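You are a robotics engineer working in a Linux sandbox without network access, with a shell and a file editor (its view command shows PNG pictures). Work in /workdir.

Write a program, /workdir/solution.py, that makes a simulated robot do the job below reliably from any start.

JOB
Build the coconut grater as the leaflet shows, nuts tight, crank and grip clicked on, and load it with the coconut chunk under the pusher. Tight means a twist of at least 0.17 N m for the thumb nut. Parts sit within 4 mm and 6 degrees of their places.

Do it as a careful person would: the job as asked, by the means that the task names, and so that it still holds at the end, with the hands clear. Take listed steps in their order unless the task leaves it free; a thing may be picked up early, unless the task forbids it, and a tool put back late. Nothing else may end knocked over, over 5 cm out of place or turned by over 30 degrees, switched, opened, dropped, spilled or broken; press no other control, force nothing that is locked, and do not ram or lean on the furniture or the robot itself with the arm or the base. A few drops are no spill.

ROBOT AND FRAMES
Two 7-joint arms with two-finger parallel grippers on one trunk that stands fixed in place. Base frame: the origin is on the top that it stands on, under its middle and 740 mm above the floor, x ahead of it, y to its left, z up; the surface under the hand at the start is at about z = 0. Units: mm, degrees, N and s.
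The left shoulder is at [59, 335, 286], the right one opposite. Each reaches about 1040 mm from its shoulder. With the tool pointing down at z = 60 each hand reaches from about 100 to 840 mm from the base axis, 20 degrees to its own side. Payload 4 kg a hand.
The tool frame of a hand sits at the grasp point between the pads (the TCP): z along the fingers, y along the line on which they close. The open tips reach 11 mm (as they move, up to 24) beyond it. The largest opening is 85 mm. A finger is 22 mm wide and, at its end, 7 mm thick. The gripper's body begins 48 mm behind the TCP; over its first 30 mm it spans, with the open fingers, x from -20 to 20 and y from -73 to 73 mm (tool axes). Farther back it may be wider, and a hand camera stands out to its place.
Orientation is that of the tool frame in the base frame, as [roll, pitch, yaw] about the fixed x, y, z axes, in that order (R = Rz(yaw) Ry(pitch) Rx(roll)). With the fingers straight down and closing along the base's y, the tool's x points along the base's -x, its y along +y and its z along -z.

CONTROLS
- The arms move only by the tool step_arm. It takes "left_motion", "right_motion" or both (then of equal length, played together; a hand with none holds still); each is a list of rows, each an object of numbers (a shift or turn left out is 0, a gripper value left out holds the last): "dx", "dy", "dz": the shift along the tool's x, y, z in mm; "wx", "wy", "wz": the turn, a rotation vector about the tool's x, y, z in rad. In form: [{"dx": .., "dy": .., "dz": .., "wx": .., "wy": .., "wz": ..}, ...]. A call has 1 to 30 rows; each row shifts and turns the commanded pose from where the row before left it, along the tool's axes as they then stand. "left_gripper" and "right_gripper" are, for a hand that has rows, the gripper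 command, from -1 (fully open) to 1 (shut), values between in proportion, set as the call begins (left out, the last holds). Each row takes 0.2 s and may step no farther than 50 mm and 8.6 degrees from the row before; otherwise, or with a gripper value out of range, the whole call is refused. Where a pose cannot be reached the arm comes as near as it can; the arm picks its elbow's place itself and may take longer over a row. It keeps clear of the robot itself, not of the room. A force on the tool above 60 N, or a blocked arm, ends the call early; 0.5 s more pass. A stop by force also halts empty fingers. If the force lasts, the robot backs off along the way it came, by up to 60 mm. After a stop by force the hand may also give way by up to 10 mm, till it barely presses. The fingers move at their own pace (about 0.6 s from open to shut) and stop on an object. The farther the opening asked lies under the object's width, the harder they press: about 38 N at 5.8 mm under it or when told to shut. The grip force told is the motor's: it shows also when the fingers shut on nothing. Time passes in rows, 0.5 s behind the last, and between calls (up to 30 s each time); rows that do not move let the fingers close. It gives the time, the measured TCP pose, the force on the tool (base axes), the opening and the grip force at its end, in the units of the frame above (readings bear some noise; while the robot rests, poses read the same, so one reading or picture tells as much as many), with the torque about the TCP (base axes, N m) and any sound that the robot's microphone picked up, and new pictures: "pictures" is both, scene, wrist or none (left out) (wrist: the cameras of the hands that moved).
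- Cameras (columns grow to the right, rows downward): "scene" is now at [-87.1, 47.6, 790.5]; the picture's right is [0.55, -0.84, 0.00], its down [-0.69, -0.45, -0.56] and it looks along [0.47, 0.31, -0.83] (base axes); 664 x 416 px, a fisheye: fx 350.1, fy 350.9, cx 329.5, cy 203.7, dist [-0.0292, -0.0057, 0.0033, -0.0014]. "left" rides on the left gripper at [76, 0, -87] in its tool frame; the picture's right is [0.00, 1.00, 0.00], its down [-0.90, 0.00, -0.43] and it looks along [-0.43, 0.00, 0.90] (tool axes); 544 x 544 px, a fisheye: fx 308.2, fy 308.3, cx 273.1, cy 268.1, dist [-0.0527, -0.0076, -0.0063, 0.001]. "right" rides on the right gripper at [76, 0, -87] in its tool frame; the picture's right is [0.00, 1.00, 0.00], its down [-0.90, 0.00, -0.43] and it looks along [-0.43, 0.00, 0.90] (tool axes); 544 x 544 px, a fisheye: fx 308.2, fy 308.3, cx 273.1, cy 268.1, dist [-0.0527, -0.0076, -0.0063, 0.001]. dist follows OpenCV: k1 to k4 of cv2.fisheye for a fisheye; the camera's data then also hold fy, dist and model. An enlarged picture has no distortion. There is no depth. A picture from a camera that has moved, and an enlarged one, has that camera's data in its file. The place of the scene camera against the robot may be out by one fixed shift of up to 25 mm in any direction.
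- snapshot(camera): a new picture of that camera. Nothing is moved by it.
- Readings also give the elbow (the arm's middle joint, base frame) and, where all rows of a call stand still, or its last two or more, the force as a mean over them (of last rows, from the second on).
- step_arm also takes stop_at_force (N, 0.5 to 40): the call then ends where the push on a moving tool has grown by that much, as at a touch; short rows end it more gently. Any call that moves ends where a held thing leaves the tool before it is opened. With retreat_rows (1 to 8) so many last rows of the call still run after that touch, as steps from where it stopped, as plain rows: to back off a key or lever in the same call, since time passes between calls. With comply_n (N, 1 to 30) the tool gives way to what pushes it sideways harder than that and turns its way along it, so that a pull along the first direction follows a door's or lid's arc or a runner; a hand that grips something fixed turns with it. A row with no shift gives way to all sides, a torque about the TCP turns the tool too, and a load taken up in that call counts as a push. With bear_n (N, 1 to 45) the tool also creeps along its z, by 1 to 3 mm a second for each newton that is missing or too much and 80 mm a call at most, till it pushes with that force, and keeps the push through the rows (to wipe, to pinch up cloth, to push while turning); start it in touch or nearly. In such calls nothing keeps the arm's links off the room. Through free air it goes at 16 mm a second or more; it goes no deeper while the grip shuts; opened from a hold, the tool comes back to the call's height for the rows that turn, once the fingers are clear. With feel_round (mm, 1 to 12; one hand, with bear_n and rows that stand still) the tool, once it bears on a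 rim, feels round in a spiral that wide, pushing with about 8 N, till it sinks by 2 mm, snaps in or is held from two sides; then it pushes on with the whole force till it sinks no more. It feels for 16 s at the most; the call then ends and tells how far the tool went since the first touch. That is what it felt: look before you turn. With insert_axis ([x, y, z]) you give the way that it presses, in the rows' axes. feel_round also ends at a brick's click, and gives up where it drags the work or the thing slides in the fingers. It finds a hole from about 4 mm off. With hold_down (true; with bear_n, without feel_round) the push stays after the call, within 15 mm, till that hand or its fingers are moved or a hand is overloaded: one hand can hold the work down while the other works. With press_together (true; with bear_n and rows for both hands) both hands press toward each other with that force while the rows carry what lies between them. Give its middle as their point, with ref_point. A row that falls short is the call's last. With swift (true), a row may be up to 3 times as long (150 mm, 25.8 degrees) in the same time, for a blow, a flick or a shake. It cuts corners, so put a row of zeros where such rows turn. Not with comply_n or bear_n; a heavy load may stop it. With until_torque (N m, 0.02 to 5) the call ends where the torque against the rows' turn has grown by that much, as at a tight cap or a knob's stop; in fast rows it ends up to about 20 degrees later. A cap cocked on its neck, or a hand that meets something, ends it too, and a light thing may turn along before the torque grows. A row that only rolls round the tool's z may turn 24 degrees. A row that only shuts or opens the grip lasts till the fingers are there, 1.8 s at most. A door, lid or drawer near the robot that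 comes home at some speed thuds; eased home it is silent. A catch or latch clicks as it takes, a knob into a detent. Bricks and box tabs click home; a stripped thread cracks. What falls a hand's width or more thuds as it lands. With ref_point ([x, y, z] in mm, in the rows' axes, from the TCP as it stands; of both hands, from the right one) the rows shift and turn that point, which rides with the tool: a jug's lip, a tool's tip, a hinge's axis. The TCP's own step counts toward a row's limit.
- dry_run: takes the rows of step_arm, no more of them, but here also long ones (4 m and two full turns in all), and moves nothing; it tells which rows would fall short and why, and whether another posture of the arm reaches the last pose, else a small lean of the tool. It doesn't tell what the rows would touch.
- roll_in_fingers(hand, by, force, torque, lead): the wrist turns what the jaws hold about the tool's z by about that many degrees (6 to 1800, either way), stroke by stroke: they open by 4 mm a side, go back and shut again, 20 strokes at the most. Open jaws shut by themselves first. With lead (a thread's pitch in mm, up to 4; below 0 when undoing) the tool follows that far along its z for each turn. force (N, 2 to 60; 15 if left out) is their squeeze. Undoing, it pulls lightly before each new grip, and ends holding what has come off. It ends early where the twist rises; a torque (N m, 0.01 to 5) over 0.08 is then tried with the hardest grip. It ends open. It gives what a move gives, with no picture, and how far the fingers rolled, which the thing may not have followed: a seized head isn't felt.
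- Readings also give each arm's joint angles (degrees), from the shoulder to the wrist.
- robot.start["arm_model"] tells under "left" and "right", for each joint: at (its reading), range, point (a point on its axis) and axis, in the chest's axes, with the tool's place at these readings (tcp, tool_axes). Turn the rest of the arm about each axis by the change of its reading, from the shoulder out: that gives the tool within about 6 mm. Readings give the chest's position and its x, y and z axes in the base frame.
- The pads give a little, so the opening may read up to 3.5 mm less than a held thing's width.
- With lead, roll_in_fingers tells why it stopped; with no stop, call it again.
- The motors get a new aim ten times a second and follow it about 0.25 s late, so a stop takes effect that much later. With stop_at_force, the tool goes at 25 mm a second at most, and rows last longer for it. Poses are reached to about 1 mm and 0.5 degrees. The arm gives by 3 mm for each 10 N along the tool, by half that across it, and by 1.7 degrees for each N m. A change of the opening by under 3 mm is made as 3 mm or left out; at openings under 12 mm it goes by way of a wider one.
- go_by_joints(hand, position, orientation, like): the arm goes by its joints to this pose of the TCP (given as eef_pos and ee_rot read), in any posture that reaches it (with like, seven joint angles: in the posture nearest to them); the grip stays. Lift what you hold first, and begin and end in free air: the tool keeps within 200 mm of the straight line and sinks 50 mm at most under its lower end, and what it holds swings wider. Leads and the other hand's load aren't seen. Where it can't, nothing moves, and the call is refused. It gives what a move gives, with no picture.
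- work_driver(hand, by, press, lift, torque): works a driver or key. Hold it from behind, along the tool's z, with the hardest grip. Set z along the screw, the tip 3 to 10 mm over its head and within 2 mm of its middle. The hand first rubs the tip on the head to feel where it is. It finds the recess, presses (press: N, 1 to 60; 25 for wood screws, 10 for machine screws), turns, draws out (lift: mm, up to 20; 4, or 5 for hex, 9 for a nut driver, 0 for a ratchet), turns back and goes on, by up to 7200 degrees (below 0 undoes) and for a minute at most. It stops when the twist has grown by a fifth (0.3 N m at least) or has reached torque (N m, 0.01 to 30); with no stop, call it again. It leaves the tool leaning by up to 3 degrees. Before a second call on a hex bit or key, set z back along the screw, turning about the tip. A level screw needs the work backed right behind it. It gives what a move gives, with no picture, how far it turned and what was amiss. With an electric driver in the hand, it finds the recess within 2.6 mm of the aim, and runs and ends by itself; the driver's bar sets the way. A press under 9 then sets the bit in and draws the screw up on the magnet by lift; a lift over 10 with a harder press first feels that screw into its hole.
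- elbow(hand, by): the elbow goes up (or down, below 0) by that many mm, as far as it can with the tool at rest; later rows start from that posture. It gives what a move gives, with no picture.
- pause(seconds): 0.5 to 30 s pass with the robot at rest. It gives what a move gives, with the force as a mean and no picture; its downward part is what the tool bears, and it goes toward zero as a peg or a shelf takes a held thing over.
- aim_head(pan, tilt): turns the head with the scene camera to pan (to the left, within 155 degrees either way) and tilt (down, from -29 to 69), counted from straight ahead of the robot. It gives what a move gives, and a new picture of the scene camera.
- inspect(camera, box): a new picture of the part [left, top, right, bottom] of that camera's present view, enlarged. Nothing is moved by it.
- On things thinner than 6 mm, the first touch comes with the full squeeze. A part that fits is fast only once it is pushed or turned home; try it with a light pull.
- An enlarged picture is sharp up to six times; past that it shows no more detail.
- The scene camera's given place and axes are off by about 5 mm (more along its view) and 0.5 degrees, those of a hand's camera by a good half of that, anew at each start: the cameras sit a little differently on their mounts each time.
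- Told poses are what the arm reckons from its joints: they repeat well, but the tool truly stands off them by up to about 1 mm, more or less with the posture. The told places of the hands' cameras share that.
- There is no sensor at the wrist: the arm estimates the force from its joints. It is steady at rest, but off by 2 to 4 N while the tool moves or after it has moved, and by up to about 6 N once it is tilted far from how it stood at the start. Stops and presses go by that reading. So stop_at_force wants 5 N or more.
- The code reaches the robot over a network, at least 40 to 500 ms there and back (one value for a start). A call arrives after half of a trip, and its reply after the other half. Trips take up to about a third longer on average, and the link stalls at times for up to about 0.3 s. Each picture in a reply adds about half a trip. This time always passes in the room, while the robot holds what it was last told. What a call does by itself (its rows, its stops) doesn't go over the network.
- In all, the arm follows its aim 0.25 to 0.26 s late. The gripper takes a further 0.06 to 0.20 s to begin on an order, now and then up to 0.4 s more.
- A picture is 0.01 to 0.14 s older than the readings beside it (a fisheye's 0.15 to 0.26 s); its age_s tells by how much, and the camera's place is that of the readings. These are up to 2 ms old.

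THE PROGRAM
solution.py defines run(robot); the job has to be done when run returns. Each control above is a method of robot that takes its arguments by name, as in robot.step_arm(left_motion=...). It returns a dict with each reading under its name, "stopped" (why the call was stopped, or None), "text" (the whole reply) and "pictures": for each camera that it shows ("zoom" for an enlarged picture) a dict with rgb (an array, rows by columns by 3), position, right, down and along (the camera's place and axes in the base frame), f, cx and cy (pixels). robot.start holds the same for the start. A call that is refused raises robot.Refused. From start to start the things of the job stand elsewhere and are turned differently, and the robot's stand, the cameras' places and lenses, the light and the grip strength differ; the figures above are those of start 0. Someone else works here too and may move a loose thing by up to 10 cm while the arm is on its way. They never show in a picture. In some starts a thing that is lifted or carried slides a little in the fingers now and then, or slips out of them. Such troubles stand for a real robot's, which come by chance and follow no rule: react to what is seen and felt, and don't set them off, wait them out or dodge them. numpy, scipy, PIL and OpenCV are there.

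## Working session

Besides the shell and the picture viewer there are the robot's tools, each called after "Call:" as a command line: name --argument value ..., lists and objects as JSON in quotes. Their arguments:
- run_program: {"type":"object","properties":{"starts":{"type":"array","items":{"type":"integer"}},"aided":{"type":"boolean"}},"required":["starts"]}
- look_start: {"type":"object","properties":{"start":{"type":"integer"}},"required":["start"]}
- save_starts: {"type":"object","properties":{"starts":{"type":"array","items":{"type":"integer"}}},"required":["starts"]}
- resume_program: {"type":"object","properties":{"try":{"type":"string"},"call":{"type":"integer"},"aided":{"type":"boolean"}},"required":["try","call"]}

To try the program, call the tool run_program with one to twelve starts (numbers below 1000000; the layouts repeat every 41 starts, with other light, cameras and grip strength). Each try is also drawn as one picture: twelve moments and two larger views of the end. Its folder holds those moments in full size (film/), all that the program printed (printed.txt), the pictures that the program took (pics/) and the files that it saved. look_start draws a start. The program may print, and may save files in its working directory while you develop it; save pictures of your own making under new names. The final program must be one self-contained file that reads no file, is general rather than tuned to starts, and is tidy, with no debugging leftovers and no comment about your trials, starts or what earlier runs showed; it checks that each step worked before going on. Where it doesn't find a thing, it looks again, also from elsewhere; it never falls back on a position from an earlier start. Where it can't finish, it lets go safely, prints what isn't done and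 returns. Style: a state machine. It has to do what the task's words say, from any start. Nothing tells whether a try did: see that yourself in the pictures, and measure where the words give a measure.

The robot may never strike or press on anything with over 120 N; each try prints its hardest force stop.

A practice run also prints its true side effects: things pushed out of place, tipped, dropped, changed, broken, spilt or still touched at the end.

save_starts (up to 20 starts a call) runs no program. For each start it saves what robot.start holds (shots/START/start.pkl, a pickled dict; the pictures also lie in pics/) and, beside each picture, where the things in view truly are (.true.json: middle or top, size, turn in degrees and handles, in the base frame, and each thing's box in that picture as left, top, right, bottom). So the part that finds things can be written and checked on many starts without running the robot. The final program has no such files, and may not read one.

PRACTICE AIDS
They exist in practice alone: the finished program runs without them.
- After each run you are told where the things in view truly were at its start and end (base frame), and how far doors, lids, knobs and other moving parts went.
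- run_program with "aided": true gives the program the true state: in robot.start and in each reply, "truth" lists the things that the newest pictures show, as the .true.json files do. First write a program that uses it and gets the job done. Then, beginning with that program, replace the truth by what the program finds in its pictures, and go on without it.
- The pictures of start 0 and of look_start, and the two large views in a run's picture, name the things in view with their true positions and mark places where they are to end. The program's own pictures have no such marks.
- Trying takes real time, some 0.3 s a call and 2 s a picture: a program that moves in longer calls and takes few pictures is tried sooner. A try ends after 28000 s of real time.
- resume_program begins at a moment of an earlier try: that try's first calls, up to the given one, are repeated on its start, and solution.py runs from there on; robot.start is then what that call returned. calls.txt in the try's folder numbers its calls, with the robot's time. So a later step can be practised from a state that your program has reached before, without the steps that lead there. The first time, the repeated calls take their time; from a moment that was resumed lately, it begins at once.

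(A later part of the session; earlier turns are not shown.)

```bash
cd /workdir && sed -n 290,560p src/k_job.py
```

```text
        self.let_go()
        for part in self.scene.parts:
            part.checked = False
        return State.CHOOSE

    def lift(self):
        top = self.arm.way_out[0]
        self.arm.glide(between(self.arm.aim, top, [0.2])[0], stride=8)
        self.arm.glide(top)
        self.arm.way_out = []
        return State.CARRY

    def carry(self):
        """Takes the part over its seat, or over a free spot if it has to be gripped anew."""
        part, arm, grasp = self.part, self.arm, self.plan.grasp
        firm = self.sight_hold(arm.look(part.corners(arm.tool @ part.held)))
        fitting = grasp.fitting and firm and part.misses < 4 and self.scene.base.known and self.mishaps < self.MOST_MISHAPS
        for plan in Planner(self.scene, part, self.arms).carry_plans(arm, replace(grasp, tool=inverse(part.held), fitting=fitting)):
            if self.body.reach(arm, plan.first):
                self.plan = replace(plan, grasp=grasp)
                return State.SET_DOWN if plan.spot is not None else State.STEADY if plan.helper else State.ALIGN
        raise Mishap(f'there is no way to carry the {part.kind.label}')

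    def set_down(self):
        part, arm = self.part, self.arm
        before = part.held
        self.sight_hold(arm.look(part.corners(arm.tool @ part.held)))
        if gap(before, part.held)[1] > 8:
            return State.CARRY
        spot = self.plan.spot @ self.plan.turned
        tool = spot @ inverse(part.held)
        arm.way_out = [arm.tool]
        arm.glide(moved(tool, 25 * Z))
        arm.feel(moved(tool, -2 * Z), 7, 3.5)
        part.pose, part.checked, part.misses = spot, False, 0
        part.moves += 1
        self.let_go()
        if self.sight(arm.look(part.corners()), part, spot, on_table(part.kind, spot, 6, 10)) < 0.66:
            self.lose(part)
        return State.CHOOSE if self.mishaps < self.MOST_MISHAPS and part.moves < 10 else State.FINISH

    # ----- Fitting -----

    def steady(self):
        """The other hand grips the chute, which squares the grater's head, and bears down on it."""
        plan, base = self.plan.helper, self.scene.base
        arm = plan.arm
        if not self.body.travel(arm, plan.first):
            self.fail('leaves the other hand no way to the chute')
        arm.set_jaws(plan.grasp.opening)
        self.sight_base(arm)
        tool = self.scene.hood.ideal @ plan.grasp.tool
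        self.helper, arm.way_out = plan, [arm.tool]
        arm.glide(tool @ shift(0, 0, -45))
        if arm.feel(tool, 10) and gap(arm.tool, tool)[0] > 4:
            raise Mishap('the fingers met the chute')
        arm.set_jaws(0)
        if abs(arm.width - plan.grasp.width) > 4:
            raise Mishap('the chute is not between the fingers')
        arm.follow([moved(tool, -depth * Z) for depth in (2, 4, 6, 8, 8)])
        return State.TURN_CRANK if self.part.fitted else State.ALIGN

    def sight_base(self, arm):
        """Checks that the grater stands where it did, and follows it if it has slid; tells how well it matches."""
        base = self.scene.base
        view = arm.look(base.corners())
        merit = self.sight(view, base, base.pose, base.play)
        if merit < 0.55 and self.sight(view, base, base.pose, (12, 12, 0, 0, 0, 6), True) > 0.55:
            merit = self.sight(view, base, base.pose, base.play)
        return merit

    def align(self):
        """Finds how the part lies in the fingers and, from there or from close by, where its seat is."""
        part, arm, host, other = self.part, self.arm, self.part.host, self.body.other(self.arm)
        held, target, hover = part.held, part.target, arm.aim
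        if not self.sight_hold(arm.look(part.corners(arm.tool @ held))) or gap(held, part.held)[1] > 5:
            self.let_go_of_chute()
            return State.CARRY
        merits = [1.0 if self.helper else self.sight_base(arm)]
        if part.peg:
            arm.way_out = [hover]
            arm.glide(peek(arm, part, self.scene.around() + self.scene.built() + arm_solids(other, other.joints)))
            part.pose = arm.tool @ part.held
        view = arm.look(np.concatenate([host.extent(), part.corners(part.target)]))
        merits += [self.sight_seated(view, p) for p in host.lineage[1:]]
        merits.append(self.sight(view, host, host.pose, (0.7, 0.7, 0.3, 0.3, 0.3, 0 if host.kind.turned else 0.7)))
        if part.peg:
            self.sight_peg(arm, part)
            arm.glide(hover)
        if max(merits) < 0.55:
            self.lose(self.scene.base)
            raise Mishap('the grater is not where it was')
        if gap(target, part.target)[0] > 15:
            raise Mishap(f'the {host.kind.label} has moved')
        return State.INSERT

    def insert(self):
        """Feels the part into its seat; after a miss it aims a little to one side."""
        part, arm, way, base = self.part, self.arm, self.part.inward, self.scene.base
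        aside = swing(Z, way)[:3, :3] @ level(137.5 * len(part.failures)) * (1.2 if part.misses > 1 else 0)
        self.home = moved(part.target @ self.plan.turned @ inverse(part.held), aside)
        if part.fastening == 'screws':
            self.home = self.home @ part.held @ turn(Z, STROKE) @ inverse(part.held)
        hover, before, end, _ = fit_path(part, self.home)
        arm.way_out = [hover]
        arm.glide(before)
        arm.way_out = [before, hover]
        if part.host is base:
            stood, part.pose = base.pose, arm.tool @ part.held
            if self.sight_base(arm) < 0.45 or gap(stood, base.pose)[0] > 8:
                raise Mishap('the base has moved')
        self.link.heard = ''
        near, beyond = moved(end, -3 * way), moved(end, (0 if part.fastening == 'drops' else 4) * way)
        arm.follow(paced(before, near, 2.5 if part.fastening == 'screws' else 3.5) + paced(near, beyond, 1.2), stop_at_force=8)
        short = (end - arm.tool)[:3, 3] @ way
        if not self.holding() or short > {'screws': 8, 'clicks': 6}.get(part.fastening, 5):
            part.misses += 1
            self.fail(f'stopped {short:.0f} mm short of its seat')
        if part.fastening == 'rests' and short > 0:
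            arm.follow(paced(arm.aim, moved(arm.aim, (short + 0.5) * way), 1.5))
        return {'screws': State.SCREW, 'clicks': State.CLICK}.get(part.fastening, State.RELEASE)

    def screw(self):
        """Runs the nut down in light strokes that slip when it is snug, then tightens it to a measured twist."""
        part, arm, opening = self.part, self.arm, self.plan.grasp.width + 8
        height = (self.home - arm.tool)[:3, 3] @ part.inward
        square = moved(part.target @ self.plan.turned @ self.plan.grasp.tool, -part.inward * (height - 1.5))

        def at(*shares):
            return [square @ turn(Z, STROKE * share) for share in shares]

        arm.follow(paced(arm.aim, *at(-1), 2) + at(-1, -2 / 3, -1 / 3, 0, 1 / 3, 2 / 3, 1))
        for strokes in (43, 8, 8, 16):
            for _ in range(strokes):
                arm.follow(between(arm.aim, *at(-1), (0, 1 / 3, 2 / 3, 1)), opening)
                arm.follow(at(-1, -1 / 3, 1 / 3, 1), self.plan.grasp.width - 2.5)
            arm.follow(at(1, 1 / 3, -1 / 3, -1, -1), opening)
            reply = self.link.call('roll_in_fingers', hand=arm.side, by=1.7 * STROKE, torque=self.NUT_TORQUE, lead=1)
            arm.aim = arm.tool
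            tight = 'rose to the torque' in reply['text']
            if tight:
                break
        arm.glide(*at(0))
        if not tight:
            self.let_go()
            part.pose = moved(part.target, -part.inward * height)
            self.fail('does not get tight')
        return State.RELEASE

    def click(self):
        """Pushes harder step by step until the part snaps on; the grip then leads the crank to where it hangs."""
        part, arm, way = self.part, self.arm, self.part.inward
        start = arm.aim
        for depth in np.arange(2.5, 46, 2.5):
            spent = -arm.force @ way > 52 or (arm.tool - self.home)[:3, 3] @ way > 13
            if 'snap' in self.link.heard or spent or arm.follow([moved(start, way * depth)] * 3):
                break
        arm.follow(paced(arm.aim, self.home, 4) + [self.home] * 2)
        if 'snap' not in self.link.heard and not arm.feel(moved(self.home, -9 * way), 8, 2):
            part.misses += 2
            self.fail('does not click on')
        if part.host.swings and 1.5 < abs(part.host.swung) < 15:
            self.lead_round()
        return State.RELEASE

    def release(self):
        self.part.pose = self.part.target @ (self.plan.turned if self.part.swings else np.eye(4))
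        self.let_go()
        self.part.fitted = True
        self.let_go_of_chute()
        return State.VERIFY

    def seated(self, view):
        """Tells whether the picture shows the part on its seat."""
        part = self.part
        for p in part.host.lineage[1:]:
            self.sight_seated(view, p)
        return self.sight_seated(view, part, 1.5) > 0.6 and gap(part.pose, part.target)[0] < 3.5

    def verify(self):
        part, arm = self.part, self.arm
        for slant in (None, Z, part.host.pose[:3, :3] @ unit((1, 1, 1.5)), part.host.pose[:3, :3] @ unit((1, -1, 1.5))):
            arm = arm if slant is None else self.body.see(part.middle, 290, [slant])
            if arm and self.seated(arm.look(np.concatenate([part.extent(), part.host.extent()]))):
                return State.CHOOSE
        part.fitted = False
        self.lose(part)
        self.fail('is not on its seat')

    def go_to_crank(self):
        self.part = self.scene.grip.host
        self.turnings += 1
        for self.plan in Planner(self.scene, self.part, self.arms).swing_plans():
            if self.body.reach(self.arm, self.plan.first):
                return State.STEADY
        return State.CHOOSE

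    def turn_crank(self):
        """Takes the crank by its handle and leads it round till it hangs."""
        grip, crank, arm, grasp = self.scene.grip, self.part, self.arm, self.plan.grasp
        swung = crank.swung
        arm.set_jaws(grasp.opening)
        if self.seated(arm.look(np.concatenate([crank.extent(), crank.host.extent()]))) and abs(crank.swung - swung) < 10:
            tool = pose(grip.target[:3, 3], grip.ideal[:3, :3]) @ self.plan.turned @ grasp.tool
            arm.way_out = [arm.tool]
            arm.glide(tool @ shift(0, 0, -40))
            arm.feel(tool, 10)
            arm.set_jaws(grasp.width - 4)
            if self.holding():
                self.lead_round()
            self.let_go()
            self.seated(arm.look(np.concatenate([crank.extent(), crank.host.extent()])))
        self.let_go_of_chute()
        return State.CHOOSE

    # ----- Mishaps, and the end -----

    def recover(self):
        """Gets the hands clear, and goes on with what is still held or else with a fresh look."""
        part = self.part
        for arm in self.arms:
            arm.aim = arm.tool
        if self.scene.heights is None:
            return State.START if self.mishaps < 3 else State.FINISH
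        if part and part.held is not None and not self.holding():
            part.pose = moved(self.arm.tool @ part.held, -(self.arm.tool[2, 3] - 20) * Z)
            part.held, self.arm.load = None, np.zeros((0, 4))
            self.lose(part)
        if self.plan:
            if part.held is None:
                self.arm.set_jaws(self.plan.grasp.opening)
            if not self.arm.back_out() and part.held is not None:
                self.part.pose = self.arm.tool @ part.held
                self.let_go()
            self.let_go_of_chute()
        if part and part.held is not None:
            return State.CARRY
        return State.CHOOSE if self.mishaps < self.MOST_MISHAPS else State.FINISH

    def finish(self):
        """Lowers what is still held till it touches down, lets go of everything and parks the arms."""
        self.let_go_of_chute()
        if self.part and self.part.held is not None:
            self.arm.feel(moved(self.arm.tool, -self.arm.tool[2, 3] * Z), 7)
            self.let_go()
        self.body.park_both()
        return State.DONE


def run(robot):
    Job(robot).run()
```

```bash
cd /workdir && cat src/h_scene.py src/j_body.py
```

```text
# ----------------------------------------------------------------------------
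# What is known about the table: the furniture, the parts and their places.
# ----------------------------------------------------------------------------

STAND = Solids().add(np.eye(4), [
    rod(52, 0, 25), rod(30, 0, 400), rod(30, 400, 800), box((-20, -30, 0), (70, 30, 110)),
    *(rod(61, 0, 340, 60, y) for y in (330, -330))])


@dataclass(eq=False)
class Part:
    """A part, with its seat on its host and the way (in the host's frame) and length of its travel there.

    play: how far it may sit off its seat, along and about its own axes. turns: the turns
    about its seat in which it may be brought, if not just those in which it looks the same.
    peg: if it goes onto a peg of its host, the radius of a ball that holds this peg.
    """
    kind: Kind
    host: 'Part' = None
    seat: np.ndarray = None
    travel: float = 0.0
    way: np.ndarray = field(default_factory=lambda: -Z)
    fastening: str = 'rests'
    turns: list = None
    swings: bool = False
    peg: float = 0.0
    play: tuple = (1.2, 1.2, 1.0, 1.2, 1.2, 2.0)

    pose: np.ndarray = None
    held: np.ndarray = None
    lost: bool = True
    doubtful: bool = False
    checked: bool = False
    fitted: bool = False
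    moves: int = 0
    misses: int = 0
    failures: list = field(default_factory=list)
    rivals: list = field(default_factory=list)

    @property
    def known(self):
        return not self.lost and (self.host is None or not self.fitted or self.host.known)

    @property
    def target(self):
        return self.host.pose @ self.seat

    @property
    def ideal(self):
        return self.pose if self.host is None else self.host.ideal @ self.seat

    @property
    def inward(self):
        return self.host.pose[:3, :3] @ self.way

    @property
    def peg_middle(self):
        """In the host's frame."""
        return self.seat[:3, 3] - self.way * self.travel / 2

    @property
    def swung(self):
        """By how many degrees the part stands turned about its seat."""
        return heading((inverse(self.ideal) @ self.pose)[:3, 0])

    @property
    def lineage(self):
        """The parts that carry this one, from the base up, and itself."""
        return [self] if self.host is None else self.host.lineage + [self]

    @property
    def middle(self):
        return apply(self.pose, self.kind.shape.middle)

    def corners(self, T=None):
        return apply(self.pose if T is None else T, self.kind.shape.corners)

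    def swing_range(self):
        """The poses to which the part may have swung since it was last seen."""
        if not self.swings:
            return [self.pose]
        angles = np.sign(self.swung or 1) * np.arange(max(abs(self.swung), 24), -36, -12)
        return [self.target @ turn(Z, angle) for angle in angles]

    def extent(self):
        return np.concatenate([self.corners(T) for T in self.swing_range()])


def leaflet():
    """The parts in the order of the leaflet's steps."""
    kinds = make_kinds()
    base = Part(kinds['base'], fitted=True, play=(2, 2, 0.5, 0, 0, 1))
    bowl = Part(kinds['bowl'], base, shift(-33, 0, 16), 5)
    post = Part(kinds['post'], base, shift(40, 0, 16), 30, play=(0.6, 0.6, 0.4, 0.6, 0.6, 1.2))
    pin = Part(kinds['pin'], base, shift(40, -21.5, 32) @ turn(X, 90), 51, Y, play=(0.8, 0.8, 1.5, 1, 1, 6))
    cradle = Part(kinds['cradle'], post, shift(0, 0, 85), 16, peg=22, play=(1.2, 1.2, 0.6, 1.5, 1.5, 3.5))
    drum = Part(kinds['drum'], cradle, shift(-34, 0, 49.3) @ turn(Y, 90), 25, play=(0.6, 0.6, 1.5, 0.8, 0.8, 0))
    hood = Part(kinds['hood'], cradle, shift(0, 0, 49.5), 25, play=(0.8, 0.8, 0.6, 0.7, 0.7, 1))
    nuts = [Part(kinds['nut'], cradle, shift(0, y, 57.5), 12.5, fastening='screws', turns=about_z(2), peg=10)
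            for y in (-56, 56)]
    crank = Part(kinds['crank'], drum, shift(0, 0, 78.5), 14, fastening='clicks', swings=True, peg=22,
                 turns=[turn(Z, angle) for angle in range(-120, 121, 30)], play=(0.7, 0.7, 1, 1, 1, 1.5))
    grip = Part(kinds['grip'], crank, shift(69, 0, 9.2), 22.5, fastening='clicks', peg=22)
    chunk = Part(kinds['chunk'], hood, shift(0, 0, 24.5), 54, fastening='drops', play=(2.5, 2.5, 1, 3, 3, 6))
    pusher = Part(kinds['pusher'], hood, shift(0, 0, 48.2), 30, fastening='drops', play=(1.2, 1.2, 1.2, 2, 2, 3))
    return [base, bowl, post, pin, cradle, drum, hood, *nuts, crank, grip, chunk, pusher]


class Scene:
    def __init__(self):
        self.parts = leaflet()
        self.furniture = Solids()
        self.clutter = Solids().add(np.eye(4), [box((0, -900, 0), (700, 900, 170))])
        self.area = self.heights = None
        self.lookouts, self.decoys = [], []

    @property
    def base(self):
        return self.parts[0]

    @property
    def hood(self):
        return self.parts[-1].host

    @property
    def grip(self):
        return self.parts[-3]

    @property
    def due(self):
        return next((part for part in self.parts if not part.fitted), None)

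    def furnish(self, ys, fronts):
        """Sets up the walls beside the table's edges, the leaflets that lean at its back, and the robot's stand."""
        left, right = ys[-1] + 8, ys[0] + 5
        self.furniture = Solids().add(np.eye(4), [
            box((-900, left, -100), (1100, left + 200, 1600)), box((-900, right - 200, -100), (1100, right, 1600)),
            box((fronts.max() + 190, -900, -100), (1200, 900, 1600))]) + STAND
        for span in np.array_split(np.arange(len(ys)), min(len(ys), 6)):
            self.furniture.add(shift(fronts[span].min() + 3) @ turn(Y, 26.6),
                               [box((0, ys[span[0]] - 15, -20), (120, ys[span[-1]] + 15, 300))])
        x, y = GRID[..., 0], GRID[..., 1]
        self.area = (y > right + 20) & (y < left - 16) & (x < np.interp(y, ys, fronts) - 8) & (x > -20)
        depths = 30 + (np.median(fronts) - 30) * np.array([0.25, 0.75])
        self.lookouts = [np.array([x, y, 20]) for k, y in enumerate(np.linspace(left - 155, right + 150, 4))
                         for x in np.roll(depths, k)]

    def sort_clutter(self):
        """Takes the parts that have been found off the map of heights; the rest of it is clutter."""
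        cells = GRID[::3, ::3].reshape(-1, 1, 3) + np.array([8, 30, 55])[:, None] * Z
        near = self.solids(lambda part: part.known).clearance(cells, np.zeros(3)) < 22
        self.heights[near.reshape(self.heights.shape)] = 0
        self.clutter = Solids().add(np.eye(4), boxes_round(self.heights))
        for decoy in self.decoys:
            self.clutter.add(decoy.pose, decoy.kind.solids)

    def solids(self, chosen):
        solids = Solids()
        for part in self.parts:
            if part.pose is not None and part.held is None and chosen(part):
                solids.add(part.pose, part.kind.solids)
        return solids

    def around(self, but=None):
        """All that stands round the grater."""
        return self.furniture + self.clutter + self.solids(lambda p: not p.fitted and p is not but)

    def built(self, but=None):
        return self.solids(lambda p: p.fitted and but not in p.lineage)

    def workspace(self):
        """The room that the grater will take, with that for sliding in the pin, the crank and its grip."""
        return Solids().add(self.base.pose, [box((-95, -60, 0), (95, 60, 60)), box((-5, -150, 0), (85, 70, 280)),
                                             box((85, -45, 0), (230, 45, 280))])

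    def group(self, part):
        """The part and all that is fitted on it."""
        return [p for p in self.parts if p is part or (p.fitted and part in p.lineage)]

    def appearance(self, part):
        """The part's kind, in the shape that it has with all that is fitted on it."""
        group = self.group(part)
        if len(group) == 1:
            return part.kind
        pieces = [piece.placed(inverse(part.pose) @ p.pose) for p in group for piece in p.kind.shape.pieces]
        return replace(part.kind, shape=Shape(pieces))

    def move(self, part, T):
        if part.pose is not None:
            for p in self.group(part)[1:]:
                p.pose = T @ inverse(part.pose) @ p.pose
        part.pose = T

    def ahead(self, part):
        """A copy of the scene as it will be when that part is due."""
        scene = copy.copy(self)
        scene.parts = [copy.copy(p) for p in self.parts]
        for k, p in enumerate(scene.parts[1:], 1):
            p.host = scene.parts[self.parts.index(p.host)]
            if k < self.parts.index(part) and not p.fitted:
                p.pose, p.fitted, p.held = p.target, True, None
        return scene

    def screened(self, view, *shown):
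        """The view, knowing that parts near the ones shown may hide them."""
        near = [p for p in self.parts if p.known and p not in shown and np.linalg.norm(p.middle - shown[0].middle) < 260]
        twin = copy.copy(view)
        twin.screens = np.concatenate([view.screens] + [apply(p.pose, p.kind.shape.triangles) for p in near])
        return twin


# ----------------------------------------------------------------------------
# The two arms moving about, and looking for the parts.
# ----------------------------------------------------------------------------

class Body:
    def __init__(self, robot, scene):
        self.link, self.scene = Link(robot), scene
        self.arms = [Arm(self.link, side) for side in ('left', 'right')]

    def other(self, arm):
        return self.arms[arm is self.arms[0]]

    def travel(self, arm, joints):
        """Takes the arm to a posture, if there is a way; after a refusal it keeps farther from the other arm."""
        other = self.other(arm)
        for margin in (0, 35, 70):
            if np.abs(arm.joints - joints).max() < 0.01:
                return True
            solids = self.scene.around() + self.scene.built() + arm_solids(other, other.joints, margin=margin)
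            way = route(arm, arm.joints, joints, solids)
            if way is None and self.edge_away(arm, solids):
                way = route(arm, arm.joints, joints, solids)
            if way is None:
                return False
            if all(arm.go(posture) for posture in way):
                return True
            if other.resting and np.array_equal(arm.balked, joints) and joints is not arm.rest:
                arm.shunned.append(arm.tool_at(joints))
                return False
        return False

    def edge_away(self, arm, solids):
        """Moves a hemmed-in hand a short straight way to where it has more room; tells whether it did."""
        ways = [Z, -arm.tool[:3, 2]] + [unit(level(a) + rise * Z) for a in range(0, 360, 45) for rise in (0, 1)]
        ends = np.array([moved(arm.tool, 70 * way) for way in ways])
        here = room_toward(arm, arm.tool[None], solids)[0]
        room = np.where(room_toward(arm, ends, solids) > min(here, 5) - 1, room_toward(arm, ends, solids, 0.8), -np.inf)
        if not room.max() > here + 5:
            return False
        arm.feel(ends[room.argmax()], 15)
        return True

    def park(self, arm):
        return arm.resting or self.travel(arm, arm.rest)

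    def park_both(self):
        return all([self.park(arm) for arm in self.arms + self.arms[:1]][1:])

    def reach(self, arm, joints):
        """Parks the other arm and takes this one to a posture, by way of its own rest if need be."""
        if arm.shuns(arm.tool_at(joints)) or not (self.park(self.other(arm)) or self.park_both()):
            return False
        if self.travel(arm, joints):
            return True
        return not (arm.resting or arm.shuns(arm.tool_at(joints))) and self.park(arm) and self.travel(arm, joints)

    def see(self, target, distance, slants):
        """Brings a hand's camera to where it sees a point from about one of the slants; gives that arm."""
        solids, choices = self.scene.around() + self.scene.built(), []
        for arm in self.arms:
            other = self.other(arm)
            tools, prices = vantages(arm, target, distance, slants)
            prices = prices + crowding(room_for(np.stack([tools, tools], 1), arm.spheres(), solids) - 5, 20)
            found = postures(arm, tools[:, None], prices, solids + arm_solids(other, other.rest), 200)
            totals = found.price + effort(arm.joints[None], found.first)[0] + (0 if other.resting else 1)
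            choices += [(totals[k], arm, found.first[k]) for k in np.argsort(totals)[:3]]
        return next((arm for _, arm, joints in sorted(choices, key=lambda c: c[0]) if self.reach(arm, joints)), None)


class Scout:
    """Finds the parts on the table."""

    FAIR, SURE = 0.66, 0.92

    def __init__(self, body, scene):
        self.body, self.scene = body, scene
        self.sightings = []

    def overview(self, arm):
        other = self.body.other(arm)
        return Overview(arm.look_wide(), (STAND + arm_solids(other, other.joints)).hulls())

    def look_over(self, target, distance, slant, all_rests=False):
        """Looks for the missing parts round a point, enlarging each thing that is not yet known."""
        scene = self.scene
        arm = self.body.see(target, distance, [slant])
        if arm is None:
            return None
        overview, tried = self.overview(arm), []
        kinds = dict.fromkeys(scene.appearance(part) for part in scene.parts if part.lost)
        wanted = [(kind, rest) for kind in kinds for rest in kind.rests[:None if all_rests else kind.usual]]
        for _ in range(20):
            known = [part.corners() for part in scene.parts if part.known] + \
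                    [apply(s.pose, s.kind.shape.corners) for s in self.sightings if s.merit > self.SURE]
            blob = next((b for b in overview.blobs(scene.area, known) if np.linalg.norm(b.mean(0) - target) < 0.57 * distance
                         and all(np.linalg.norm(b.mean(0) - middle) > 6 for middle in tried)), None)
            if blob is None:
                break
            tried.append(blob.mean(0))
            self.examine(arm, blob, wanted)
        return overview

    def look_over_plate(self, slant):
        """Looks whether a missing part has fallen on the base's plate."""
        scene = self.scene
        arm = self.body.see(scene.base.middle, 340, [slant])
        if arm is None:
            return
        view = arm.look(scene.base.corners())
        known = [apply(part.pose, piece.vertices) for part in scene.parts[1:] if part.known
                 for piece in part.kind.shape.pieces if len(piece.vertices)]
        wanted = [(part.kind, rest) for part in scene.parts if part.lost for rest in part.kind.rests]
        for blob in plate_blobs(view, scene.base.pose, known):
            self.examine(arm, blob, wanted)

    def examine(self, arm, blob, wanted):
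        view = arm.look(np.concatenate([blob + 14 * level(angle) for angle in range(0, 360, 90)]))
        sighting = recognise(view, blob, wanted)
        if sighting and sighting.merit > self.FAIR:
            self.sightings.append(sighting)

    def assign(self):
        """Takes the best sightings for the missing parts; tells whether there was any."""
        scene, found = self.scene, False
        for sighting in sorted(self.sightings, key=lambda s: -s.merit):
            part = next((p for p in scene.parts if p.lost and p.kind.label == sighting.kind.label), None)
            if part is None:
                continue
            taken = [p for p in scene.parts if p.known] + [decoy for decoy in scene.decoys if decoy.kind is part.kind]
            if not any(sighting.clashes(other) for other in taken):
                self.sightings.remove(sighting)
                part.doubtful = bool(sighting.merit < self.SURE or sighting.rivals or part.kind.twin or part is scene.base)
                scene.move(part, sighting.pose)
                part.rivals, part.lost, part.checked, found = sighting.rivals, False, False, True
        if found:
            scene.sort_clutter()
        return found

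    def study(self, part):
        """Looks closely, and aslant, whether a part is what it was taken for and which way round it lies."""
        kind, poses = self.scene.appearance(part), [part.pose, *part.rivals]
        slants = [apply(turn(level(a), 38 if part.rivals else 25), Z) for a in range(0, 360, 90)]
        if kind.twin:
            slants = unit(kind.twin[1]) @ part.pose[:3, :3].T
        merit = votes = 0.0

        def refined(T):
            found, score = locate([view], kind.shape, T, on_table(kind, T, 3.5, 5))
            return Sighting(kind, found if score > 0.6 * kind.par else T, merit_of(view, kind, found, score))

        for _ in range(3 if kind.twin else 2):
            arm = self.body.see(part.middle, 250 + 0.8 * kind.shape.radius, slants)
            if arm is None:
                return True
            view = arm.look(np.concatenate([apply(T, kind.shape.corners) for T in poses]))
            view = self.scene.screened(view, *self.scene.group(part))
            pair = [max(map(refined, poses), key=lambda sighting: sighting.merit)]
            if kind.twin:
                pair.append(refined(pair[0].pose @ kind.twin[0]))
            votes += preference(view, kind.shape, pair[0].pose, pair[1].pose) if kind.twin else 100
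            merit, poses = max(merit, *(sighting.merit for sighting in pair)), [pair[0].pose]
            if merit > 0.85 and abs(votes) > 20:
                break
            slants = [s for s in slants if angle_between(s, view.eye - part.middle) > 30] or slants
        self.scene.move(part, pair[0 if votes > 0 else 1].pose)
        return merit > 0.75
```

```bash
cd /workdir && cat src/i_choice.py
```

```text
# ----------------------------------------------------------------------------
# Choosing which hand takes a part how, and whether it is set down on the way.
# ----------------------------------------------------------------------------

LOOK = shift(0, 0, -105)
HOVER = shift(-20, 0, -65)
LEAD_IN = 9.0
STROKE = 30.0
PAD_CORNERS = Shape(pads(24)).corners
CHUTE_GRASPS = grasps((0, 0, 62), -Z, Y, 41.5, 14, (-30, -45, -15), spare=20, best_tilt=-30)
CRANK_PIN_GRASPS = grasps((0, 0, 16.5), -Y, X, 7.5, 8.5, (15, 30, 45), spare=20, best_tilt=30, side_cost=1.5)

CRAMPED = 12.0
SET_DOWN_PRICE = 6.0
FAILURE_PRICE = 4.0


@dataclass
class Plan:
    """A hand, its grasp, which of the part's like sides it is used on, and the postures at the path's ends.

    spot: the pose in which the part is to be set down. helper: the plan for the other hand to steady the grater.
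    """
    arm: Arm
    grasp: Grasp
    turned: np.ndarray
    first: np.ndarray
    last: np.ndarray
    price: float
    spot: np.ndarray = None
    helper: 'Plan' = None


@dataclass
class Ways:
    """Paths of the tool, each for one place of the part, one of its like sides and one of the grasps."""
    grasps: list
    paths: np.ndarray
    place: np.ndarray
    turned: np.ndarray
    grasp: np.ndarray
    prices: np.ndarray = None

    def priced(self, part, carrying, around, built, spare=(0, -6)):
        """Prices the paths by the room that they leave the hand, and its load between the keys carrying.

        spare: the least room that the hand and the load must keep from the things around.
        """
        self.prices = np.full(len(self.paths), np.inf)
        for k in np.unique(self.grasp):
            grasp, live = self.grasps[k], np.flatnonzero(self.grasp == k)
            hand, load = hand_spheres(grasp.opening), cover(part.kind.solids, inverse(grasp.tool))
            live = live[above_table(self.paths[live], np.concatenate([hand, hand_spheres(grasp.width)])) > 0.3]
            self.prices[live] = grasp.cost / 2
            for spheres, keys, solids, least, wanted in ((hand, slice(None), around, spare[0], 20),
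                                                         (hand, slice(None), built, 0, 5),
                                                         (load, carrying, around, spare[1], 10)):
                live = live[np.isfinite(self.prices[live])]
                if len(live):
                    room = room_for(self.paths[live, keys], spheres, solids)
                    self.prices[live] += 2 * crowding(room - least, wanted - least)
        return self


class Options:
    """The postures in which an arm can follow ways."""

    def __init__(self, arm, ways, solids, helper=None):
        found = postures(arm, ways.paths, ways.prices, solids, 5000)
        self.arm, self.ways, self.helper = arm, ways, helper
        self.path, self.first, self.last, self.price = found.path, found.first, found.last, found.price
        self.place, self.grasp = ways.place[self.path], ways.grasp[self.path]

    def cheapest(self, places=1):
        """The least price for each place and grasp."""
        table = np.full((places, len(self.ways.grasps)), np.inf)
        np.minimum.at(table, (self.place, self.grasp), self.price)
        return table

    def plans(self, onward=0.0, spots=None):
        """The best few plans from where the arm is, at most two for a path."""
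        totals = self.price + onward + effort(self.arm.joints[None], self.first)[0]
        chosen = []
        for k in np.argsort(totals)[:200]:
            if np.isfinite(totals[k]) and len(chosen) < 8 and (self.path[chosen] == self.path[k]).sum() < 2:
                chosen.append(k)
        return [Plan(self.arm, self.ways.grasps[self.grasp[k]], self.ways.turned[self.path[k]], self.first[k], self.last[k],
                     totals[k], None if spots is None else spots[self.place[k]], self.helper) for k in chosen]


def lifted(tool):
    return moved(tool, max(70, 210 - tool[2, 3]) * Z)


def drawn_out(part, tool):
    """Where the tool goes once it has the part: up, or back out of the seat if the part is stuck on its way in."""
    off = part.pose[:3, 3] - part.target[:3, 3] if part.host is not None and part.host.fitted else 1000 * Z
    if np.linalg.norm(np.cross(off, part.way if part.host is None else part.inward)) < 6 and np.linalg.norm(off) < part.travel:
        return moved(tool, -part.inward * (part.travel + LEAD_IN))
    return lifted(tool)


def table_ways(scene, part, grasps, places=None):
    """Paths that take the part from where it lies, or from other places; backward, they put it there."""
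    turns = np.array(part.kind.symmetries)
    tools = (part.pose[None] if places is None else places)[:, None, None] @ turns[:, None] @ np.array([g.tool for g in grasps])
    place, side, grasp = np.nonzero((tools[..., 2, 2] < -0.25) & (np.abs(tools[..., 2, 1]) < 0.45))
    paths = [(T @ LOOK, T, drawn_out(part, T) if places is None else lifted(T)) for T in tools[place, side, grasp]]
    ways = Ways(grasps, np.reshape(paths, (-1, 3, 4, 4)), place, turns[side], grasp)
    return ways.priced(part, slice(1, 3), scene.around(part), scene.built(part))


def fit_path(part, home):
    """The tool's poses for a fitting: hovering, about to enter, letting go, drawn back."""
    before = moved(home, -part.inward * (part.travel + LEAD_IN))
    if part.fastening == 'drops':
        mouth = apply(part.host.pose, part.host.kind.shape.high * Z)[2]
        home = moved(home, max(mouth + 3 - apply(home, PAD_CORNERS)[:, 2].min(), 0) * Z)
    return before @ HOVER, before, home, home @ LOOK


def fit_ways(scene, part, grasps, beside):
    turns = np.array(part.turns or part.kind.symmetries)
    homes = part.target @ turns[:, None] @ np.array([g.tool for g in grasps])
    side, grasp = np.nonzero((homes[..., 2, 2] < 0.1) & [g.fitting for g in grasps])
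    paths = np.reshape([fit_path(part, home) for home in homes[side, grasp]], (-1, 4, 4, 4))
    ways = Ways(grasps, paths, np.zeros(len(paths), int), turns[side], grasp)
    ways.priced(part, slice(0, 3), scene.around(part) + beside, scene.built(part), (4, 4))
    if part.fastening == 'screws':
        ways.paths = np.concatenate([paths, paths[:, 2:3] @ turn(Z, STROKE), paths[:, 2:3] @ turn(Z, -STROKE)], 1)
    return ways


def steady_plans(scene, part, arm):
    """Ways to hold the grater by its chute, leaning away from the crank."""
    hood = scene.hood
    paths = np.array([(hood.ideal @ g.tool @ LOOK, hood.ideal @ g.tool) for g in CHUTE_GRASPS])
    count = len(paths)
    ways = Ways(CHUTE_GRASPS, paths, np.zeros(count, int), np.tile(np.eye(4), (count, 1, 1)), np.arange(count))
    ways.priced(hood, slice(0, 2), scene.around(part), Solids())
    return Options(arm, ways, scene.around(part) + scene.built(part)).plans()


def handle_arc(grip):
    """How far the crank's handle is from where it hangs, at steps on its way there."""
    crank = grip.host
    places = [(crank.pose @ turn(Z, -angle) @ grip.seat)[:3, 3] for angle in np.linspace(0, crank.swung, 7)]
    return np.array(places) - places[-1]


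def swing_ways(scene, beside):
    """Paths that take the crank by its handle and lead it round, the hand not turning, till it hangs."""
    grip, crank = scene.grip, scene.grip.host
    grasps = [g for g in grip.kind.grasps if g.fitting] if grip.fitted else CRANK_PIN_GRASPS
    turns = np.array(grip.kind.symmetries)
    tools = grip.ideal @ turns[:, None] @ np.array([g.tool for g in grasps])
    side, grasp = np.nonzero(tools[..., 2, 2] < 0.1)
    arcs = [[moved(T, offset) for offset in handle_arc(grip)] for T in tools[side, grasp]]
    paths = np.array([(arc[0] @ LOOK, *arc[::2], arc[-1] @ LOOK) for arc in arcs])
    ways = Ways(grasps, paths, np.zeros(len(paths), int), turns[side], grasp)
    built = scene.built(crank).add(crank.pose, crank.kind.solids[:1])
    return ways.priced(grip, slice(1, 5), scene.around() + beside, built, (4, 0))


def free_places(scene, part):
    """Poses in which the part could lie on free patches of the table."""
    cells = GRID[::6, ::6][(scene.area & (GRID[..., 0] > 60))[::6, ::6]]
    solids = scene.around(part) + scene.workspace() + Solids(balls=[np.append(scene.due.middle, 90)] * (part is not scene.due))
    room = solids.clearance(cells[:, None] + np.array([10, 60, 150])[:, None] * Z, np.zeros(3), 200) - part.kind.shape.radius
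    merit = np.where(room > 10, np.minimum(room, 85) - 0.06 * np.linalg.norm(cells - (340, 0, 0), axis=1), -np.inf)
    places = []
    for _ in range(3):
        if np.isfinite(merit.max()):
            cell = cells[merit.argmax()]
            merit[np.linalg.norm(cells - cell, axis=1) < 160] = -np.inf
            for rest in part.kind.rests:
                period = 360 / len(part.kind.symmetries) if abs(rest[2, 2]) > 0.99 else 360
                places += [pose(cell) @ turn(Z, yaw) @ rest for yaw in np.arange(0, period, 45)]
    return np.reshape(places, (-1, 4, 4))


class Planner:
    """Finds the ways to handle one part."""

    def __init__(self, scene, part, arms):
        self.scene, self.part, self.arms = scene, part, arms
        self.due = part is scene.due
        self.later = scene.ahead(part)

    def other(self, arm):
        return self.arms[arm is self.arms[0]]

    def options(self, arm, ways):
        other = self.other(arm)
        return Options(arm, ways, self.scene.around(self.part) + self.scene.built(self.part) + arm_solids(other, other.rest))

    def at_grater(self, scene, arm, make_ways, steadied):
        """The options for work on the grater, on ways made to pass the other hand, which steadies it if that is asked."""
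        part, other = scene.parts[self.scene.parts.index(self.part)], self.other(arm)
        helpers = steady_plans(scene, part, other)[::2] if steadied else [None]
        tried = []
        for helper in helpers or [None]:
            beside = arm_solids(other, other.rest, *((helper.first, helper.last) if helper else ()))
            ways = make_ways(beside)
            ways.prices += helper.price / 2 if helper else 0.0 if helpers else np.inf
            tried.append(Options(arm, ways, scene.around(part) + scene.built(part) + beside, helper))
            if tried[-1].cheapest().min() < CRAMPED / 2:
                break
        return min(tried, key=lambda options: options.cheapest().min())

    def fittings(self, arm, grasps):
        """The options for fitting the part when it is due."""
        part = self.later.parts[self.scene.parts.index(self.part)]
        return self.at_grater(self.later, arm, partial(fit_ways, self.later, part, grasps), part.fastening == 'clicks')

    def swing_plans(self):
        """Ways to lead the crank round, the best first."""
        plans = [plan for arm in self.arms for plan in self.at_grater(self.scene, arm, partial(swing_ways, self.scene), True).plans()]
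        return sorted(plans, key=lambda plan: plan.price + plan.arm.resting)

    def penalties(self, arm):
        """For each grasp, a price for the times that it has failed with this arm."""
        return np.array([FAILURE_PRICE * sum(side == arm.side and g is grasp for side, g in self.part.failures)
                         for grasp in self.part.kind.grasps])

    def stops(self):
        """Poses to set the part down in, the price of going on from each, and the prices of each arm and grasp there."""
        grasps, places = self.part.kind.grasps, free_places(self.scene, self.part)
        ways = table_ways(self.scene, self.part, grasps, places)
        there = np.array([self.options(arm, ways).cheapest(len(places)) for arm in self.arms])
        fitting = np.array([self.fittings(arm, grasps).cheapest() + self.penalties(arm) for arm in self.arms])
        fitting = fitting if self.due else np.minimum(fitting, 40)
        onward = SET_DOWN_PRICE + (there + fitting).min((0, 2))
        again = (there + onward[:, None]).min(1, keepdims=True, initial=np.inf)
        return places, SET_DOWN_PRICE + (there + np.minimum(fitting, again)).min((0, 2)), there

    def fetchings(self):
        ways = table_ways(self.scene, self.part, self.part.kind.grasps)
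        return [self.options(arm, ways) for arm in self.arms]

    def fetch_price(self):
        return min(options.cheapest().min() for options in self.fetchings())

    def fetch_plans(self):
        """Ways to fetch the part from which the job can go on, the best first."""
        fetchings, plans = self.fetchings(), []
        for fetch in fetchings:
            fetch.price += self.penalties(fetch.arm)[fetch.grasp] + (0.0 if self.other(fetch.arm).resting else 0.7)
            if self.part is self.scene.base:
                plans += fetch.plans()
            elif self.due and len(fetch.path):
                fitting, onward = self.fittings(fetch.arm, self.part.kind.grasps), np.full(len(fetch.path), np.inf)
                for k in np.intersect1d(fetch.grasp, fitting.grasp):
                    a, b = fetch.grasp == k, fitting.grasp == k
                    onward[a] = (effort(fetch.last[a], fitting.first[b]) + fitting.price[b]).min(1)
                plans += fetch.plans(onward)
        cramped = min((plan.price for plan in plans), default=np.inf) > CRAMPED
        if cramped and not self.part.fitted and any(len(fetch.path) for fetch in fetchings):
            _, onward, there = self.stops()
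            for fetch, prices in zip(fetchings, there):
                plans += fetch.plans((prices + onward[:, None]).min(0, initial=np.inf)[fetch.grasp])
        return sorted(plans, key=lambda plan: plan.price)

    def carry_plans(self, arm, grasp):
        """Ways to fit or set down the part that the arm holds, the best first."""
        plans = self.fittings(arm, [grasp]).plans() if self.due and grasp.fitting else []
        if not plans or plans[0].price > CRAMPED / 2 + SET_DOWN_PRICE:
            places, onward, _ = self.stops()
            for fall in (0, 7, 15):
                ways = table_ways(self.scene, self.part, [grasp], shift(0, 0, fall) @ places)
                ways.paths = ways.paths[:, ::-1]
                putting = self.options(arm, ways)
                plans += putting.plans(np.minimum(onward, 100)[putting.place], places)
                if plans:
                    break
        return sorted(plans, key=lambda plan: plan.price)


def building_price(scene, arms, base):
    """The price of the hardest sideways fitting with the base at that pose, were no loose part in the way."""
    scene = scene.ahead(scene.base)
    scene.move(scene.base, base)
    for part in scene.parts[1:]:
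        part.pose = None
    worst = 0.0
    for part in scene.parts[:0:-1]:
        if abs((part.host.ideal[:3, :3] @ part.way)[2]) < 0.5 and np.isfinite(worst):
            planner = Planner(scene, part, arms)
            worst = max(worst, min(planner.fittings(arm, part.kind.grasps).cheapest().min() for arm in arms))
    return worst


def better_base(scene, arms):
    """A pose close by for the base, if the grater can hardly be built where it stands."""
    base = scene.base
    best, least = None, building_price(scene, arms, base.pose) - SET_DOWN_PRICE
    if least < CRAMPED - SET_DOWN_PRICE:
        return None
    poses = np.array([moved(base.pose @ turn(Z, yaw), reach * level(way)) for yaw in (0, 12, -12, 24, -24)
                      for reach, way in [(0, 0)] + [(r, w) for r in (20, 40) for w in range(0, 360, 45)]])
    fixed = scene.furniture + scene.clutter
    sides = np.array([(40, -140, 40, 0), (200, 0, 80, 0), (230, 0, 200, 0)])
    room = sum(fixed.clearance(placed(point[None], poses), np.zeros(1), 90) for point in sides)
    paths = np.stack([np.tile(base.pose, (len(poses), 1, 1)), poses], 1)
    plate = cover(base.kind.solids[:1], np.eye(4))
    room -= np.where(room_for(paths, plate, fixed) > 2, 0, np.inf) + 25 * (room_for(paths, plate, scene.around()) < 2)
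    for T in poses[np.argsort(-room)[:8]]:
        price = building_price(scene, arms, T)
        if price < least:
            best, least = T, price
    return best


def in_the_way(scene, goal):
    """The loose parts that the base would run into on its way to that pose."""
    path, plate = np.array([[scene.base.pose, goal]]), cover(scene.base.kind.solids[:1], np.eye(4))
    return [part for part in scene.parts if not part.fitted and room_for(path, plate, scene.solids(lambda p: p is part))[0] < 2]


def cornered(scene, part, arms):
    """Tells whether the grater, as it grows, will shut in a part that is still easy to take."""
    later = scene.ahead(part)
    then = Planner(later, later.parts[scene.parts.index(part)], arms).fetch_price()
    part.checked = then < CRAMPED or part.moves >= 2
    return not part.checked and Planner(scene, part, arms).fetch_price() + SET_DOWN_PRICE < then


def blockers(scene, part, arms):
    """The loose parts that stand near a part or its seat: first those whose removal alone makes way."""
    def distance(other):
        return min(np.linalg.norm((other.middle - point)[:2]) for point in (part.middle, part.target[:3, 3] - 60 * part.inward))

    near = sorted((p for p in scene.parts if not p.fitted and p is not part and p.moves < 3 and distance(p) < 200), key=distance)
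    for other in near:
        trial = scene.ahead(part)
        trial.parts[scene.parts.index(other)].pose = None
        if Planner(trial, trial.due, arms).fetch_plans():
            yield other
    yield from (other for other in near if not other.moves)
```

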